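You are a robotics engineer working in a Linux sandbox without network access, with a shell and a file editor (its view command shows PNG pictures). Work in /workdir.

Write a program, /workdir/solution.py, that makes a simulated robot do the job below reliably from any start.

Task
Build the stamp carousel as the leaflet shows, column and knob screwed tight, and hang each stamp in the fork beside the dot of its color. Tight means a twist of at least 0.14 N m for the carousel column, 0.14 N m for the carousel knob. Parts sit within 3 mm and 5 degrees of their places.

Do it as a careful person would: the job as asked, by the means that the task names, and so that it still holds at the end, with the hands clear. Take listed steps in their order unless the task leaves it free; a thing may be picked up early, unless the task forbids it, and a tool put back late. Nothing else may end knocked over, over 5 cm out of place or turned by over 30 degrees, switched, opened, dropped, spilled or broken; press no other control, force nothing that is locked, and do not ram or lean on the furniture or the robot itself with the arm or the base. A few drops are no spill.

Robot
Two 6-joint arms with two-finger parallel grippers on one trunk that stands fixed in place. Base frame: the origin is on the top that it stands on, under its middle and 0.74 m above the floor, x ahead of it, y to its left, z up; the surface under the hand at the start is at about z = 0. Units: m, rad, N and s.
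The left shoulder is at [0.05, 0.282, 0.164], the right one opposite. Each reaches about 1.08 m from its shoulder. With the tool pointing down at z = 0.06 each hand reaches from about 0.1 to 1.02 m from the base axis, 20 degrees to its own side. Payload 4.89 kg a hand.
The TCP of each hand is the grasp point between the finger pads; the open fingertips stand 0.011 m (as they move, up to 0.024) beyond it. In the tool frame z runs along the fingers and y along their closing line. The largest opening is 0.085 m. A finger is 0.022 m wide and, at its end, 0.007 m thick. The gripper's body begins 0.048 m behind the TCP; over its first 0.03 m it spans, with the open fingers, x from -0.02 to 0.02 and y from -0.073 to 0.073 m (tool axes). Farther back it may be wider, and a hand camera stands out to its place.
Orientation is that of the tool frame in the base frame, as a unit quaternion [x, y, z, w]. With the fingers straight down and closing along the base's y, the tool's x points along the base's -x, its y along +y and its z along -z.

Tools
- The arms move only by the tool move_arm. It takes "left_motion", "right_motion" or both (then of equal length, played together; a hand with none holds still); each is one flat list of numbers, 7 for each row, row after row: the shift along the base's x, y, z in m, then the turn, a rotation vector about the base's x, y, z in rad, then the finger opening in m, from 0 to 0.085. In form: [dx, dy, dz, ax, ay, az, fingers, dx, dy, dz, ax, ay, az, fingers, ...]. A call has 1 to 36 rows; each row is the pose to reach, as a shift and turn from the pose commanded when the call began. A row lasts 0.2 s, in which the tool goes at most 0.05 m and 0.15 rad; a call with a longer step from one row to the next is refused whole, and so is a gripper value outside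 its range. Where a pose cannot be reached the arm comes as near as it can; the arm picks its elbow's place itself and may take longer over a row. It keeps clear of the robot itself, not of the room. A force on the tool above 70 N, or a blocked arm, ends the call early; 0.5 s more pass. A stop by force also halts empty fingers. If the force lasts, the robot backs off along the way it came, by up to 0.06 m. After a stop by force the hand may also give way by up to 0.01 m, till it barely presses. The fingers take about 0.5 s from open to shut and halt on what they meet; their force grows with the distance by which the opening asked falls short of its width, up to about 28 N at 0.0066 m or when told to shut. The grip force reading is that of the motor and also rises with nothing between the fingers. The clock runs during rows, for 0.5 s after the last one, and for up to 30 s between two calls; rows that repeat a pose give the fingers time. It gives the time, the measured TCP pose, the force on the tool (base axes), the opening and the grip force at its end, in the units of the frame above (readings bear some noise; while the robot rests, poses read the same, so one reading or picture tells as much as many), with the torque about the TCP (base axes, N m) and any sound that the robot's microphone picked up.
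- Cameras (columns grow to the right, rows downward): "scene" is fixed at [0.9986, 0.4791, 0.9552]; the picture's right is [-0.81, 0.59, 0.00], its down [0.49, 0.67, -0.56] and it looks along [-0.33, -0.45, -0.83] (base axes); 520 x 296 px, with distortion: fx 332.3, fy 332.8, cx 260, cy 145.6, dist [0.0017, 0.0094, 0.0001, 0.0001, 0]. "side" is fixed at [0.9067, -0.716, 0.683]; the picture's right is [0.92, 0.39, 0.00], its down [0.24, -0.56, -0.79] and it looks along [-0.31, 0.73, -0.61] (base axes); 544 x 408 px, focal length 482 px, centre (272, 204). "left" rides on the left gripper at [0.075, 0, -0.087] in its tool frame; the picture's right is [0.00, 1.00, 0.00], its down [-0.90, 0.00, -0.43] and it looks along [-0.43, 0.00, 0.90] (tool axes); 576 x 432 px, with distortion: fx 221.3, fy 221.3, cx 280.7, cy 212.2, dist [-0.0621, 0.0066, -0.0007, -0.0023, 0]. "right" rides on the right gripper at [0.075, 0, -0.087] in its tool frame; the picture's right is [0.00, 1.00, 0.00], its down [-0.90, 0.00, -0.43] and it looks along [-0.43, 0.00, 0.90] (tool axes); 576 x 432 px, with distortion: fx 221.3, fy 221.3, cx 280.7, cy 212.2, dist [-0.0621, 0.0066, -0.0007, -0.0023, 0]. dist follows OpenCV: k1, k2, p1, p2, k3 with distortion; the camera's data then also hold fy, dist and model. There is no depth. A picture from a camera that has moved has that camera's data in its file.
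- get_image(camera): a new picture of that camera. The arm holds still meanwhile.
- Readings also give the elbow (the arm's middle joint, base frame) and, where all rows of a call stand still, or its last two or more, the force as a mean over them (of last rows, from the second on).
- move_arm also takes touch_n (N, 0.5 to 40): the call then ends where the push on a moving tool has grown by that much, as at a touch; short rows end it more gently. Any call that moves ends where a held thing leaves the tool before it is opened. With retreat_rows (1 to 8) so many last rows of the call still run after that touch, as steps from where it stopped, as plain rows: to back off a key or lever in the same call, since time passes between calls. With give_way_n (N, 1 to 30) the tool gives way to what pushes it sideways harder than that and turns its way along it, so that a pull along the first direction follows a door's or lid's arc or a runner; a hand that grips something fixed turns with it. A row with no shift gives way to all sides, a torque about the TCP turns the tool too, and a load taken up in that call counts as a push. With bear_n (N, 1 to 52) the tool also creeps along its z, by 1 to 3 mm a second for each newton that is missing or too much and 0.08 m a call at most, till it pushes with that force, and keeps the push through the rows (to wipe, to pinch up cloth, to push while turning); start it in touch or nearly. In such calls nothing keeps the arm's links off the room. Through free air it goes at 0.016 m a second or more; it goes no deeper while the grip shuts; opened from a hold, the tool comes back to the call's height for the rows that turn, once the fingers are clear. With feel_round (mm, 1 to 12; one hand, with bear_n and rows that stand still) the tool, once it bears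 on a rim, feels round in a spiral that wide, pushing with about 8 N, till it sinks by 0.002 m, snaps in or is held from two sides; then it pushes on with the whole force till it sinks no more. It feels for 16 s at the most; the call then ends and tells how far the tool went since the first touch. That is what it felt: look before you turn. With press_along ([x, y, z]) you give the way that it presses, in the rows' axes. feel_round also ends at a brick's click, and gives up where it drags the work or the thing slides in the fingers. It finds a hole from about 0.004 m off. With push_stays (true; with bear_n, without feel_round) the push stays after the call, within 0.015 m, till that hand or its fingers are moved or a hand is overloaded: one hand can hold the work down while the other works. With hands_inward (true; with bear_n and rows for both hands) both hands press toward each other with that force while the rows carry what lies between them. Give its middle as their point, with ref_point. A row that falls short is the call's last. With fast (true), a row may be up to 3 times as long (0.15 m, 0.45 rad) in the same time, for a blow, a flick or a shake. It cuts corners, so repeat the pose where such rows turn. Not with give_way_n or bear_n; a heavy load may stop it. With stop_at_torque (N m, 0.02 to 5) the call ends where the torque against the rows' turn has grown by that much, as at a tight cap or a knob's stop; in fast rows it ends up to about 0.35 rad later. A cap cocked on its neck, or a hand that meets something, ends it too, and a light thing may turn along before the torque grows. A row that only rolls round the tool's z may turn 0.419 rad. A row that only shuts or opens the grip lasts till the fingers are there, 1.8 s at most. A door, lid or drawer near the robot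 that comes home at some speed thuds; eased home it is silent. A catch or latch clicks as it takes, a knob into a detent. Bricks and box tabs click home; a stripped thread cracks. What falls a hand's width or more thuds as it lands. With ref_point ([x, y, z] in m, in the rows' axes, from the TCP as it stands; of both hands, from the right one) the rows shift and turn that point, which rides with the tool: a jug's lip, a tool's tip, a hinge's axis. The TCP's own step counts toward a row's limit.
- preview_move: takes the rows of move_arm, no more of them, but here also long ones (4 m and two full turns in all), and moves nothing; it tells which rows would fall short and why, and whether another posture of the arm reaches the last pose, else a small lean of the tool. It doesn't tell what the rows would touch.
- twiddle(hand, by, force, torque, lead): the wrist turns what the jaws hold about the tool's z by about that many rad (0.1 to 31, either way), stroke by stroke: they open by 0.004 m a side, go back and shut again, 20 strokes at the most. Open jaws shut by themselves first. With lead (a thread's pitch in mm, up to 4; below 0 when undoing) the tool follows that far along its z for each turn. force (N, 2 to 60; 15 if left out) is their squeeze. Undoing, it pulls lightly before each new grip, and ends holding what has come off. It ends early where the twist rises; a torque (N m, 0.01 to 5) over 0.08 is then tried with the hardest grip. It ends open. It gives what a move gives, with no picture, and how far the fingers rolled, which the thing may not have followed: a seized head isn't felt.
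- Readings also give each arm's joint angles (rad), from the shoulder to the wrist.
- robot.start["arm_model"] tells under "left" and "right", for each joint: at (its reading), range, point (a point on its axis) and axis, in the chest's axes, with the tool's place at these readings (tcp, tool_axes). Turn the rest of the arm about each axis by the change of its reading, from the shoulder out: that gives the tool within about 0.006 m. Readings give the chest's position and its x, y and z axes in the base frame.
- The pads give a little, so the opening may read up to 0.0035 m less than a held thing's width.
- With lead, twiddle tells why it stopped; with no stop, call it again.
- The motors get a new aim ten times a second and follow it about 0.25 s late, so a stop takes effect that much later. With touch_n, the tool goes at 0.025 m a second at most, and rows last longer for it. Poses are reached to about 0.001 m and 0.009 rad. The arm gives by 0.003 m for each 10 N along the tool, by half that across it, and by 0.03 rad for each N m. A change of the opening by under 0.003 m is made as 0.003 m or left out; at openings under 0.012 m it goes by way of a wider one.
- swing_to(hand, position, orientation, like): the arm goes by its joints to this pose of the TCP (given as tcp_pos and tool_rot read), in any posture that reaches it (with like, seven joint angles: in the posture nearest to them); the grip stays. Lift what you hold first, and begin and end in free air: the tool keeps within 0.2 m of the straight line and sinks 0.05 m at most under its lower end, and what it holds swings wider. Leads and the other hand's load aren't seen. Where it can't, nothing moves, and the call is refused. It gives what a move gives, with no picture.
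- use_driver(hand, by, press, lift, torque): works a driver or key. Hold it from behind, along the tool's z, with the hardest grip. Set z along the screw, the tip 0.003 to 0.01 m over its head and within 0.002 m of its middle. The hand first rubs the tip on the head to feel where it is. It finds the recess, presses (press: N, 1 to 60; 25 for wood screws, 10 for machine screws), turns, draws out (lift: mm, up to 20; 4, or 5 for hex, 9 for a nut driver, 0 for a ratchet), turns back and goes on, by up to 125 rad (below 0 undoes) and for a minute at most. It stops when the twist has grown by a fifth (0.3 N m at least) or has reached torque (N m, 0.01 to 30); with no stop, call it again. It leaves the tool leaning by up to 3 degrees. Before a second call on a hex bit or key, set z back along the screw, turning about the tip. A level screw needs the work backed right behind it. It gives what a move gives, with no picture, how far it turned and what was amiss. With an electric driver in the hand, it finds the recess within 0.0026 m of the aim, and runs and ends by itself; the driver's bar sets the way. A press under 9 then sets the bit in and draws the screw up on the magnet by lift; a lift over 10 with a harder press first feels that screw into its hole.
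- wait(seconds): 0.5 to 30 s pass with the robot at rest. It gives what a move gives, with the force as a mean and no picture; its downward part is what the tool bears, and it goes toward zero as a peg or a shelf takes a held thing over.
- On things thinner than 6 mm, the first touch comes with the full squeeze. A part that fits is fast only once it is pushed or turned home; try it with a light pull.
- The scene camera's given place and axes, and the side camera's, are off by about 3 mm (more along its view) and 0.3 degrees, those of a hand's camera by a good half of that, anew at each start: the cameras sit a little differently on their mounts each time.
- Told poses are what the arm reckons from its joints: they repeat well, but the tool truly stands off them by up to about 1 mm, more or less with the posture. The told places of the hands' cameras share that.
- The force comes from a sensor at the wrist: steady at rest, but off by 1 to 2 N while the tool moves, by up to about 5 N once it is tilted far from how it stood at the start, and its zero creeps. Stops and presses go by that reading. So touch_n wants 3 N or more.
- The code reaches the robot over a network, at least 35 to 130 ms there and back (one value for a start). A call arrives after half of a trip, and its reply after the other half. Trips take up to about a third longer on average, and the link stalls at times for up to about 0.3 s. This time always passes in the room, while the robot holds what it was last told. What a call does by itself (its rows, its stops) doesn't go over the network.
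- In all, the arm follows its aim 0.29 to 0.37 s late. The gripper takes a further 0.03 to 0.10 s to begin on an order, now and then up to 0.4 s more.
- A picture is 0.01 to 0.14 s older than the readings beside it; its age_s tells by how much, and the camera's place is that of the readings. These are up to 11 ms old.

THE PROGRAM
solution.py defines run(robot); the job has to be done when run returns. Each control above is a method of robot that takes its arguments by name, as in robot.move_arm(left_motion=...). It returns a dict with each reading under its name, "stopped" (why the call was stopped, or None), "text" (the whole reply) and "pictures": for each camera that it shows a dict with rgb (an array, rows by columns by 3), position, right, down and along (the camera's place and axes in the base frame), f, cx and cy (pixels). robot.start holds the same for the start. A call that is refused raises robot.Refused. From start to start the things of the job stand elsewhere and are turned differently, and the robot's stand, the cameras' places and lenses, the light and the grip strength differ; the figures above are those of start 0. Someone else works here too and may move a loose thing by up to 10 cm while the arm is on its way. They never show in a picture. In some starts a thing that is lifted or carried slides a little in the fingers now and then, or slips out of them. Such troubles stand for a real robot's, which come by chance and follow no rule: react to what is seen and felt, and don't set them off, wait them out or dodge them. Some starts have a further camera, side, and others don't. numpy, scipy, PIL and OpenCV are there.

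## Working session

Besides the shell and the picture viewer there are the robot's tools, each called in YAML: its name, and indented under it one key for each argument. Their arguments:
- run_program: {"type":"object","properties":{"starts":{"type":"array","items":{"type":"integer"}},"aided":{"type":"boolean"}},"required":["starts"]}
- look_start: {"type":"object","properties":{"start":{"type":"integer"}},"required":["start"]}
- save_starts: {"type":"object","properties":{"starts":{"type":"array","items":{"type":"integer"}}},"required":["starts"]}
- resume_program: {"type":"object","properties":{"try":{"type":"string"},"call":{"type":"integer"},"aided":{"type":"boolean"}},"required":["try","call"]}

Start 0 reads:
time: 0.0
left_tcp_pos: [0.5012, 0.2519, 0.3273]
left_tool_rot: [0.0, 1.0, 0.0, 0.0]
left_ft_force: [0.0, 0.0, 0.0]
left_moment: [0.0, 0.0, 0.0]
left_opening: 0.0852
left_grasp_force: 0.0
left_joint angles: [0.075, -0.093, 0.0, 1.707, 1.616, 1.571, 0.075]
left_elbow: [0.0212, 0.416, 0.5869]
right_tcp_pos: [0.5473, -0.1227, 0.3088]
right_tool_rot: [0.0, 1.0, 0.0, 0.0]
right_ft_force: [0.0, 0.0, 0.0]
right_moment: [0.0, 0.0, 0.0]
right_opening: 0.0852
right_grasp_force: 0.1
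right_joint angles: [0.311, 0.152, 0.0, 1.503, 1.655, 1.571, 0.311]
right_elbow: [0.1191, -0.3941, 0.5842]
chest position: [-0.0001, 0.0001, 0.1641]
chest axes: [[1.0, -0.0002, 0.0], [0.0002, 1.0, 0.0], [0.0, 0.0, 1.0]]
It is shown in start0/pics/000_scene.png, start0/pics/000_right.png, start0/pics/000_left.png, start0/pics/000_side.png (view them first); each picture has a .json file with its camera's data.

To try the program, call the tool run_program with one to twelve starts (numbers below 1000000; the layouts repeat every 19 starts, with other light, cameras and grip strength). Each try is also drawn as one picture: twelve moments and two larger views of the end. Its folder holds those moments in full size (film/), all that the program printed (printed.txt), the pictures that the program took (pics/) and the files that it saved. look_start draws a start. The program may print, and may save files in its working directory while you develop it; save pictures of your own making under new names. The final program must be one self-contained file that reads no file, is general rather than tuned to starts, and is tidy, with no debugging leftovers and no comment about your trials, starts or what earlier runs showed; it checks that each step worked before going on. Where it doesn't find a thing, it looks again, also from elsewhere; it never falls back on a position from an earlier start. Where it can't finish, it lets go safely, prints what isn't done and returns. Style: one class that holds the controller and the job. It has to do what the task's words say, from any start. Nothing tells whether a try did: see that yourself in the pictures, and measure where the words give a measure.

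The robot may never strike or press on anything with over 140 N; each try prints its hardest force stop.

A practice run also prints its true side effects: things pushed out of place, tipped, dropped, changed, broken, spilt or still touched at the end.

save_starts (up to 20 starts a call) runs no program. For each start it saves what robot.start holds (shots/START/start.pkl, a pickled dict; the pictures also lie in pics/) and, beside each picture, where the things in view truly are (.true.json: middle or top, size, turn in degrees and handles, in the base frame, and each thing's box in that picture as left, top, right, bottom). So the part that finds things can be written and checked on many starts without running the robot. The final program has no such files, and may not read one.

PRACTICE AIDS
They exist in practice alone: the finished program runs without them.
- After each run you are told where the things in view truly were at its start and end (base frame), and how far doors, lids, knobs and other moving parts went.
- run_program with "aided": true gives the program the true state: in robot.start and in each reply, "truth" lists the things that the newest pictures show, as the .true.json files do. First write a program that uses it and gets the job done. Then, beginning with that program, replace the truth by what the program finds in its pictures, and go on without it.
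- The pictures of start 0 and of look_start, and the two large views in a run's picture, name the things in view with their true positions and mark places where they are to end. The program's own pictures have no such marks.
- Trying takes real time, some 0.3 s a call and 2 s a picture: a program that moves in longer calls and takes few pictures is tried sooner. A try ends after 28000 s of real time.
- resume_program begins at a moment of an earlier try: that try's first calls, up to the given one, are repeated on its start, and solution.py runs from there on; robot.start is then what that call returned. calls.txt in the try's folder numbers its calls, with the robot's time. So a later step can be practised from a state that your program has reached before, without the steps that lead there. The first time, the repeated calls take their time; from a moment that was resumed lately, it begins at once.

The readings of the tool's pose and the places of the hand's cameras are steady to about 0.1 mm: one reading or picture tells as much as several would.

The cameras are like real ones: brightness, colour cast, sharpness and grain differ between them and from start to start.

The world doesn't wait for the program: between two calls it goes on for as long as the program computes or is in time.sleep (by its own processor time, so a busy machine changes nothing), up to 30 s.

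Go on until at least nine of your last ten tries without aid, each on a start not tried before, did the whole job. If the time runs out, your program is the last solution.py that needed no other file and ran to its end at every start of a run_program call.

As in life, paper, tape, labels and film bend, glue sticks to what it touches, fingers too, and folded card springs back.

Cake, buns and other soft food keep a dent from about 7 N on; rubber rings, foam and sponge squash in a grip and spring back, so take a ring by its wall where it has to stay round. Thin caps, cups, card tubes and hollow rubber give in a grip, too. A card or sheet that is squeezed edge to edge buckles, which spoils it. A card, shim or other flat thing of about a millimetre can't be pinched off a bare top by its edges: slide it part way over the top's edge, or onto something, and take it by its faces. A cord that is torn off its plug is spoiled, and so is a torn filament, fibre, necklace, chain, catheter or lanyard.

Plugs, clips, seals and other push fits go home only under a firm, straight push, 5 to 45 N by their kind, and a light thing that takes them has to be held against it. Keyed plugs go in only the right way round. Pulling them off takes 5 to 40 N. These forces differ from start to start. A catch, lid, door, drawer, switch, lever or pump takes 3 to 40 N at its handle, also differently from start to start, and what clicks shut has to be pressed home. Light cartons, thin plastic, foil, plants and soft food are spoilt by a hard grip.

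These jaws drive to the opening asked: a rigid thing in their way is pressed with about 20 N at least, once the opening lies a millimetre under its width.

```bash
cd /workdir; ls -laR . | head -50; cat start0/pics/*.json; python3 -V; nproc; free -g
```

```text
.:
total 16
drwxr-xr-x  4 agent agent 4096 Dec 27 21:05 .
drwxr-xr-x 22 root  root  4096 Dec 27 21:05 ..
drwxr-xr-x  2 agent agent 4096 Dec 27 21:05 pics
drwxr-xr-x  3 agent agent 4096 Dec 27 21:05 start0

./pics:
total 8
drwxr-xr-x 2 agent agent 4096 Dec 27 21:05 .
drwxr-xr-x 4 agent agent 4096 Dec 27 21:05 ..

./start0:
total 12
drwxr-xr-x 3 agent agent 4096 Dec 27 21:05 .
drwxr-xr-x 4 agent agent 4096 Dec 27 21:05 ..
drwxr-xr-x 2 agent agent 4096 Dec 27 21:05 pics

./start0/pics:
total 1384
drwxr-xr-x 2 agent agent   4096 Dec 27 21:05 .
drwxr-xr-x 3 agent agent   4096 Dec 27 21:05 ..
-rw-r--r-- 1 agent agent    273 Jan  1  1970 000_left.json
-rw-r--r-- 1 agent agent 357883 Jan  1  1970 000_left.png
-rw-r--r-- 1 agent agent    274 Jan  1  1970 000_right.json
-rw-r--r-- 1 agent agent 352446 Jan  1  1970 000_right.png
-rw-r--r-- 1 agent agent    274 Jan  1  1970 000_scene.json
-rw-r--r-- 1 agent agent 267963 Jan  1  1970 000_scene.png
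-rw-r--r-- 1 agent agent    196 Jan  1  1970 000_side.json
-rw-r--r-- 1 agent agent 405460 Jan  1  1970 000_side.png
{"position": [0.4273, 0.2513, 0.4156], "right": [-0.0014, 1.0, -0.0006], "down": [0.9028, 0.0015, 0.4302], "along": [0.4302, 0.0, -0.9028], "f": 221.3, "cx": 280.7, "cy": 212.2, "fy": 221.3, "dist": [-0.0621, 0.0066, -0.0007, -0.0023, 0], "model": "radial", "age_s": 0.044}{"position": [0.4709, -0.1242, 0.3962], "right": [-0.0016, 1.0, -0.0007], "down": [0.9027, 0.0017, 0.4302], "along": [0.4302, 0.0, -0.9027], "f": 221.3, "cx": 280.7, "cy": 212.2, "fy": 221.3, "dist": [-0.0621, 0.0066, -0.0007, -0.0023, 0], "model": "radial", "age_s": 0.042}{"position": [0.9986, 0.4791, 0.9552], "right": [-0.8072, 0.5902, 0.0], "down": [0.4888, 0.6685, -0.5605], "along": [-0.3308, -0.4524, -0.8282], "f": 332.3, "cx": 260.0, "cy": 145.6, "fy": 332.8, "dist": [0.0017, 0.0094, 0.0001, 0.0001, 0], "model": "radial", "age_s": 0.05}{"position": [0.9067, -0.716, 0.683], "right": [0.9207, 0.3902, 0.0], "down": [0.2371, -0.5594, -0.7943], "along": [-0.3099, 0.7313, -0.6076], "f": 482.0, "cx": 272.0, "cy": 204.0, "age_s": 0.029}Python 3.13.15
2
               total        used        free      shared  buff/cache   available
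Mem:               3           0           3           0           0           3
Swap:              0           0           0
```

View /workdir/start0/pics/000_scene.png

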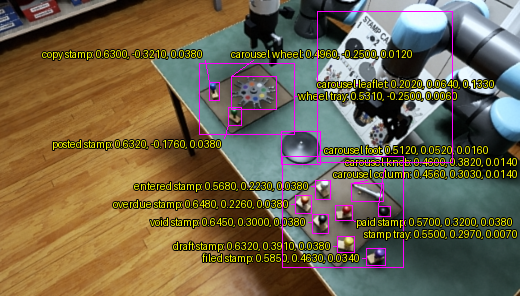

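View /workdir/start0/pics/000_right.png

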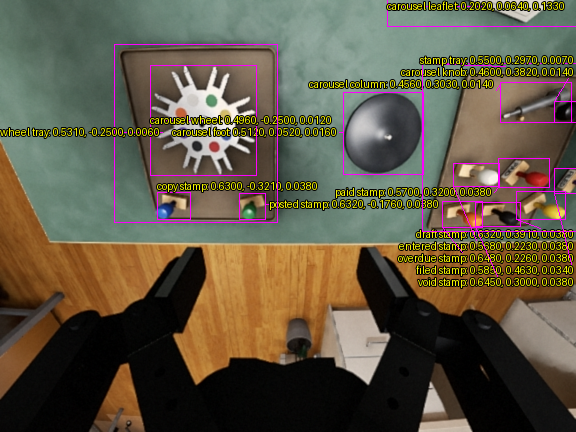

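View /workdir/start0/pics/000_left.png

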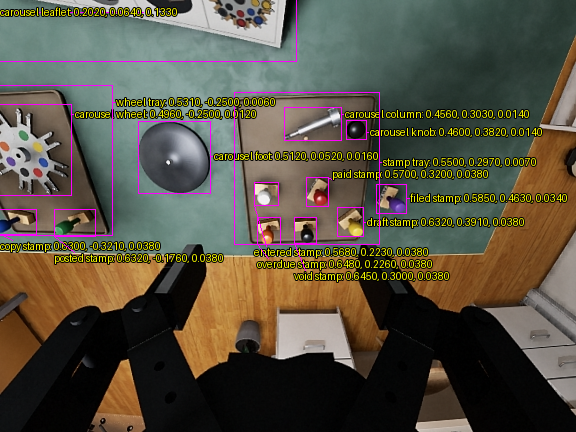

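View /workdir/start0/pics/000_side.png

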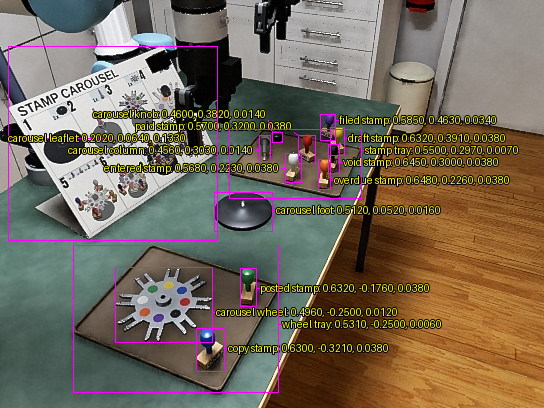

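save_starts:
  starts: [0,1,2,3,4,5,6,7,8,9,10,11,12,13,14,15,16,17,18]

```text
shots/0: start.pkl, pics/000_scene.true.json, pics/000_right.true.json, pics/000_left.true.json, pics/000_side.true.json
shots/1: start.pkl, pics/000_scene.true.json, pics/000_right.true.json, pics/000_left.true.json, pics/000_side.true.json
shots/2: start.pkl, pics/000_scene.true.json, pics/000_right.true.json, pics/000_left.true.json, pics/000_side.true.json
shots/3: start.pkl, pics/000_scene.true.json, pics/000_right.true.json, pics/000_left.true.json, pics/000_side.true.json
shots/4: start.pkl, pics/000_scene.true.json, pics/000_right.true.json, pics/000_left.true.json, pics/000_side.true.json
shots/5: start.pkl, pics/000_scene.true.json, pics/000_right.true.json, pics/000_left.true.json, pics/000_side.true.json
shots/6: start.pkl, pics/000_scene.true.json, pics/000_right.true.json, pics/000_left.true.json, pics/000_side.true.json
shots/7: start.pkl, pics/000_scene.true.json, pics/000_right.true.json, pics/000_left.true.json, pics/000_side.true.json
shots/8: start.pkl, pics/000_scene.true.json, pics/000_right.true.json, pics/000_left.true.json, pics/000_side.true.json
shots/9: start.pkl, pics/000_scene.true.json, pics/000_right.true.json, pics/000_left.true.json, pics/000_side.true.json
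shots/10: start.pkl, pics/000_scene.true.json, pics/000_right.true.json, pics/000_left.true.json, pics/000_side.true.json
shots/11: start.pkl, pics/000_scene.true.json, pics/000_right.true.json, pics/000_left.true.json, pics/000_side.true.json
shots/12: start.pkl, pics/000_scene.true.json, pics/000_right.true.json, pics/000_left.true.json, pics/000_side.true.json
shots/13: start.pkl, pics/000_scene.true.json, pics/000_right.true.json, pics/000_left.true.json, pics/000_side.true.json
shots/14: start.pkl, pics/000_scene.true.json, pics/000_right.true.json, pics/000_left.true.json, pics/000_side.true.json
shots/15: start.pkl, pics/000_scene.true.json, pics/000_right.true.json, pics/000_left.true.json, pics/000_side.true.json
shots/16: start.pkl, pics/000_scene.true.json, pics/000_right.true.json, pics/000_left.true.json, pics/000_side.true.json
shots/17: start.pkl, pics/000_scene.true.json, pics/000_right.true.json, pics/000_left.true.json, pics/000_side.true.json
shots/18: start.pkl, pics/000_scene.true.json, pics/000_right.true.json, pics/000_left.true.json, pics/000_side.true.json
```

look_start:
  start: 1

```text
time: 0.0
left_tcp_pos: [0.5775, 0.3812, 0.2888]
left_tool_rot: [0.0, 1.0, 0.0, 0.0]
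left_ft_force: [0.0, 0.0, 0.0]
left_moment: [0.0, 0.0, 0.0]
left_opening: 0.0853
left_grasp_force: 0.1
left_joint angles: [-0.187, 0.031, 0.0, 1.688, 1.719, 1.571, -0.187]
left_elbow: [0.074, 0.4158, 0.5891]
right_tcp_pos: [0.6107, -0.1692, 0.2416]
right_tool_rot: [0.001, 1.0, -0.001, 0.001]
right_ft_force: [0.0, 0.0, 0.0]
right_moment: [0.0, 0.0, 0.0]
right_opening: 0.0853
right_grasp_force: 0.0
right_joint angles: [0.204, 0.258, 0.0, 1.546, 1.806, 1.573, 0.206]
right_elbow: [0.165, -0.3912, 0.5752]
chest position: [-0.0001, 0.0001, 0.164]
chest axes: [[1.0, -0.0002, 0.0], [0.0002, 1.0, 0.0], [0.0, 0.0, 1.0]]
pictures: runs/002_start1/pics/000_scene.png, runs/002_start1/pics/000_right.png, runs/002_start1/pics/000_left.png, runs/002_start1/pics/000_side.png
```

```bash
cd /workdir; ls shots/0 shots/0/pics; cat shots/0/pics/000_scene.true.json; python3 -c "
import pickle
s=pickle.load(open('shots/0/start.pkl','rb'))
for k,v in s.items():
    if k=='pictures':
        for c,p in v.items(): print(c,{a:(b.shape if hasattr(b,'shape') and a=='rgb' else b) for a,b in p.items()})
    else: print(k,':',v)
"; pip list 2>/dev/null
```

```text
shots/0:
pics
start.pkl

shots/0/pics:
000_left.json
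000_left.png
000_left.true.json
000_right.json
000_right.png
000_right.true.json
000_scene.json
000_scene.png
000_scene.true.json
000_side.json
000_side.png
000_side.true.json
{"time_s": 0.0, "things": [{"name": "carousel foot", "centre": [0.512, 0.052, 0.016], "size": [0.132, 0.132, 0.031], "yaw": 146.0, "tilt": 0, "foot_top_z": [0.0, 0.031], "box": [281, 131, 320, 164]}, {"name": "carousel wheel", "centre": [0.496, -0.25, 0.012], "size": [0.172, 0.172, 0.016], "yaw": 109.0, "tilt": 0, "foot_top_z": [0.004, 0.02], "box": [231, 76, 276, 109]}, {"name": "paid stamp", "centre": [0.57, 0.32, 0.038], "size": [0.044, 0.024, 0.068], "yaw": -28.0, "tilt": 0, "foot_top_z": [0.004, 0.072], "box": [335, 205, 352, 220]}, {"name": "copy stamp", "centre": [0.63, -0.321, 0.038], "size": [0.044, 0.024, 0.068], "yaw": 77.0, "tilt": 0, "foot_top_z": [0.004, 0.072], "box": [209, 82, 219, 100]}, {"name": "draft stamp", "centre": [0.632, 0.391, 0.038], "size": [0.044, 0.024, 0.068], "yaw": 131.0, "tilt": 0, "foot_top_z": [0.004, 0.072], "box": [337, 236, 354, 252]}, {"name": "posted stamp", "centre": [0.632, -0.176, 0.038], "size": [0.044, 0.024, 0.068], "yaw": 104.0, "tilt": 0, "foot_top_z": [0.004, 0.072], "box": [228, 107, 241, 125]}, {"name": "entered stamp", "centre": [0.568, 0.223, 0.038], "size": [0.044, 0.024, 0.068], "yaw": 86.0, "tilt": 0, "foot_top_z": [0.004, 0.072], "box": [315, 180, 330, 199]}, {"name": "overdue stamp", "centre": [0.648, 0.226, 0.038], "size": [0.044, 0.024, 0.068], "yaw": 102.0, "tilt": 0, "foot_top_z": [0.004, 0.072], "box": [295, 195, 311, 213]}, {"name": "filed stamp", "centre": [0.585, 0.463, 0.034], "size": [0.044, 0.024, 0.068], "yaw": -16.0, "tilt": 0, "foot_top_z": [0.0, 0.068], "box": [366, 248, 385, 265]}, {"name": "void stamp", "centre": [0.645, 0.3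, 0.038], "size": [0.044, 0.024, 0.068], "yaw": 94.0, "tilt": 0, "foot_top_z": [0.004, 0.072], "box": [312, 214, 328, 233]}, {"name": "carousel column", "centre": [0.456, 0.303, 0.014], "size": [0.028, 0.028, 0.096], "yaw": -145.0, "tilt": 95, "foot_top_z": [-0.009, 0.036], "box": [351, 183, 383, 201]}, {"name": "carousel knob", "centre": [0.46, 0.382, 0.014], "size": [0.03, 0.03, 0.02], "yaw": 87.0, "tilt": 0, "foot_top_z": [0.004, 0.024], "box": [378, 206, 390, 216]}, {"name": "stamp tray", "centre": [0.55, 0.297, 0.007], "size": [0.24, 0.29, 0.013], "yaw": 92.0, "tilt": 0, "foot_top_z": [0.0, 0.013], "box": [282, 156, 403, 267]}, {"name": "wheel tray", "centre": [0.531, -0.25, 0.006], "size": [0.24, 0.29, 0.011], "yaw": 89.0, "tilt": 0, "foot_top_z": [0.0, 0.011], "box": [199, 63, 294, 134]}, {"name": "carousel leaflet", "centre": [0.202, 0.064, 0.133], "size": [0.42, 0.193, 0.265], "yaw": 78.0, "tilt": 0, "foot_top_z": [0.0, 0.265], "box": [317, 11, 452, 162]}]}stopped : None
text : time: 0.0
left_tcp_pos: [0.5012, 0.2519, 0.3273]
left_tool_rot: [0.0, 1.0, 0.0, 0.0]
left_ft_force: [0.0, 0.0, 0.0]
left_moment: [0.0, 0.0, 0.0]
left_opening: 0.0852
left_grasp_force: 0.0
left_joint angles: [0.075, -0.093, 0.0, 1.707, 1.616, 1.571, 0.075]
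left_elbow: [0.0212, 0.416, 0.5869]
right_tcp_pos: [0.5473, -0.1227, 0.3088]
right_tool_rot: [0.0, 1.0, 0.0, 0.0]
right_ft_force: [0.0, 0.0, 0.0]
right_moment: [0.0, 0.0, 0.0]
right_opening: 0.0852
right_grasp_force: 0.1
right_joint angles: [0.311, 0.152, 0.0, 1.503, 1.655, 1.571, 0.311]
right_elbow: [0.1191, -0.3941, 0.5842]
chest position: [-0.0001, 0.0001, 0.1641]
chest axes: [[1.0, -0.0002, 0.0], [0.0002, 1.0, 0.0], [0.0, 0.0, 1.0]]
time : 0.0
left_tcp_pos : [0.5012, 0.2519, 0.3273]
left_tool_rot : [0.0, 1.0, 0.0, 0.0]
left_ft_force : [0.0, 0.0, 0.0]
left_moment : [0.0, 0.0, 0.0]
left_opening : 0.0852
left_grasp_force : 0.0
left_joint angles : [0.075, -0.093, 0.0, 1.707, 1.616, 1.571, 0.075]
left_elbow : [0.0212, 0.416, 0.5869]
right_tcp_pos : [0.5473, -0.1227, 0.3088]
right_tool_rot : [0.0, 1.0, 0.0, 0.0]
right_ft_force : [0.0, 0.0, 0.0]
right_moment : [0.0, 0.0, 0.0]
right_opening : 0.0852
right_grasp_force : 0.1
right_joint angles : [0.311, 0.152, 0.0, 1.503, 1.655, 1.571, 0.311]
right_elbow : [0.1191, -0.3941, 0.5842]
chest position : [-0.0001, 0.0001, 0.1641]
chest axes : [[1.0, -0.0002, 0.0], [0.0002, 1.0, 0.0], [0.0, 0.0, 1.0]]
scene {'position': array([0.9986, 0.4791, 0.9552]), 'right': array([-0.8072,  0.5902,  0.    ]), 'down': array([ 0.4888,  0.6685, -0.5605]), 'along': array([-0.3308, -0.4524, -0.8282]), 'f': 332.3, 'cx': 260.0, 'cy': 145.6, 'fy': 332.8, 'dist': array([0.0017, 0.0094, 0.0001, 0.0001, 0.    ]), 'model': 'radial', 'age_s': 0.05, 'rgb': (296, 520, 3)}
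right {'position': array([ 0.4709, -0.1242,  0.3962]), 'right': array([-1.6e-03,  1.0e+00, -7.0e-04]), 'down': array([0.9027, 0.0017, 0.4302]), 'along': array([ 0.4302,  0.    , -0.9027]), 'f': 221.3, 'cx': 280.7, 'cy': 212.2, 'fy': 221.3, 'dist': array([-0.0621,  0.0066, -0.0007, -0.0023,  0.    ]), 'model': 'radial', 'age_s': 0.042, 'rgb': (432, 576, 3)}
left {'position': array([0.4273, 0.2513, 0.4156]), 'right': array([-1.4e-03,  1.0e+00, -6.0e-04]), 'down': array([0.9028, 0.0015, 0.4302]), 'along': array([ 0.4302,  0.    , -0.9028]), 'f': 221.3, 'cx': 280.7, 'cy': 212.2, 'fy': 221.3, 'dist': array([-0.0621,  0.0066, -0.0007, -0.0023,  0.    ]), 'model': 'radial', 'age_s': 0.044, 'rgb': (432, 576, 3)}
side {'position': array([ 0.9067, -0.716 ,  0.683 ]), 'right': array([0.9207, 0.3902, 0.    ]), 'down': array([ 0.2371, -0.5594, -0.7943]), 'along': array([-0.3099,  0.7313, -0.6076]), 'f': 482.0, 'cx': 272.0, 'cy': 204.0, 'age_s': 0.029, 'rgb': (408, 544, 3)}
arm_model : {'left': {'at': [0.07592, -0.09163, 0.0, 1.70763, 1.61565, 1.5708, 0.07557], 'range': [[-2.96706, 2.96706], [-1.65806, 1.95477], [0.0, 0.0], [0.03491, 2.86234], [-1.15192, 4.76475], [-2.96706, 2.96706], [-3.05433, 3.05433]], 'point': [[0.06, 0.42, 0.0], [0.0495, 0.2824, 0.0], [0.0495, 0.2824, 0.0], [0.0207, 0.416, 0.4233], [0.4112, 0.3863, 0.4055], [0.4015, 0.2597, 0.4055], [0.5012, 0.2521, 0.3055]], 'axis': [[0.0, 0.0, -1.0], [0.0758, 0.9971, 0.0], [0.0, 0.0, 0.0], [0.0758, 0.9971, 0.0], [-0.0758, -0.9971, 0.0], [0.9971, -0.0758, -0.0004], [0.0004, -0.0001, 1.0]], 'slides': [False, False, False, False, False, False, False], 'tcp': [0.5012, 0.2521, 0.1634], 'tool_axes': [[-1.0, 0.0002, 0.0004], [0.0002, 1.0, 0.0001], [-0.0004, 0.0001, -1.0]]}, 'right': {'at': [0.31102, 0.15237, 0.0, 1.50325, 1.65544, 1.5708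, 0.31102], 'range': [[-2.96706, 2.96706], [-1.65806, 1.95477], [0.0, 0.0], [0.03491, 2.86234], [-1.15192, 4.76475], [-2.96706, 2.96706], [-3.05433, 3.05433]], 'point': [[0.06, -0.42, 0.0], [0.0178, -0.2886, 0.0], [0.0178, -0.2886, 0.0], [0.1193, -0.3936, 0.4201], [0.4911, -0.274, 0.3869], [0.4523, -0.1531, 0.3869], [0.5474, -0.1225, 0.2869]], 'axis': [[0.0, 0.0, 1.0], [-0.3061, 0.952, 0.0], [0.0, 0.0, 0.0], [-0.3061, 0.952, 0.0], [0.3061, -0.952, 0.0], [-0.952, -0.3061, 0.0002], [-0.0002, 0.0, -1.0]], 'slides': [False, False, False, False, False, False, False], 'tcp': [0.5474, -0.1225, 0.1448], 'tool_axes': [[-1.0, -0.0001, 0.0002], [-0.0001, 1.0, 0.0], [-0.0002, 0.0, -1.0]]}}
```

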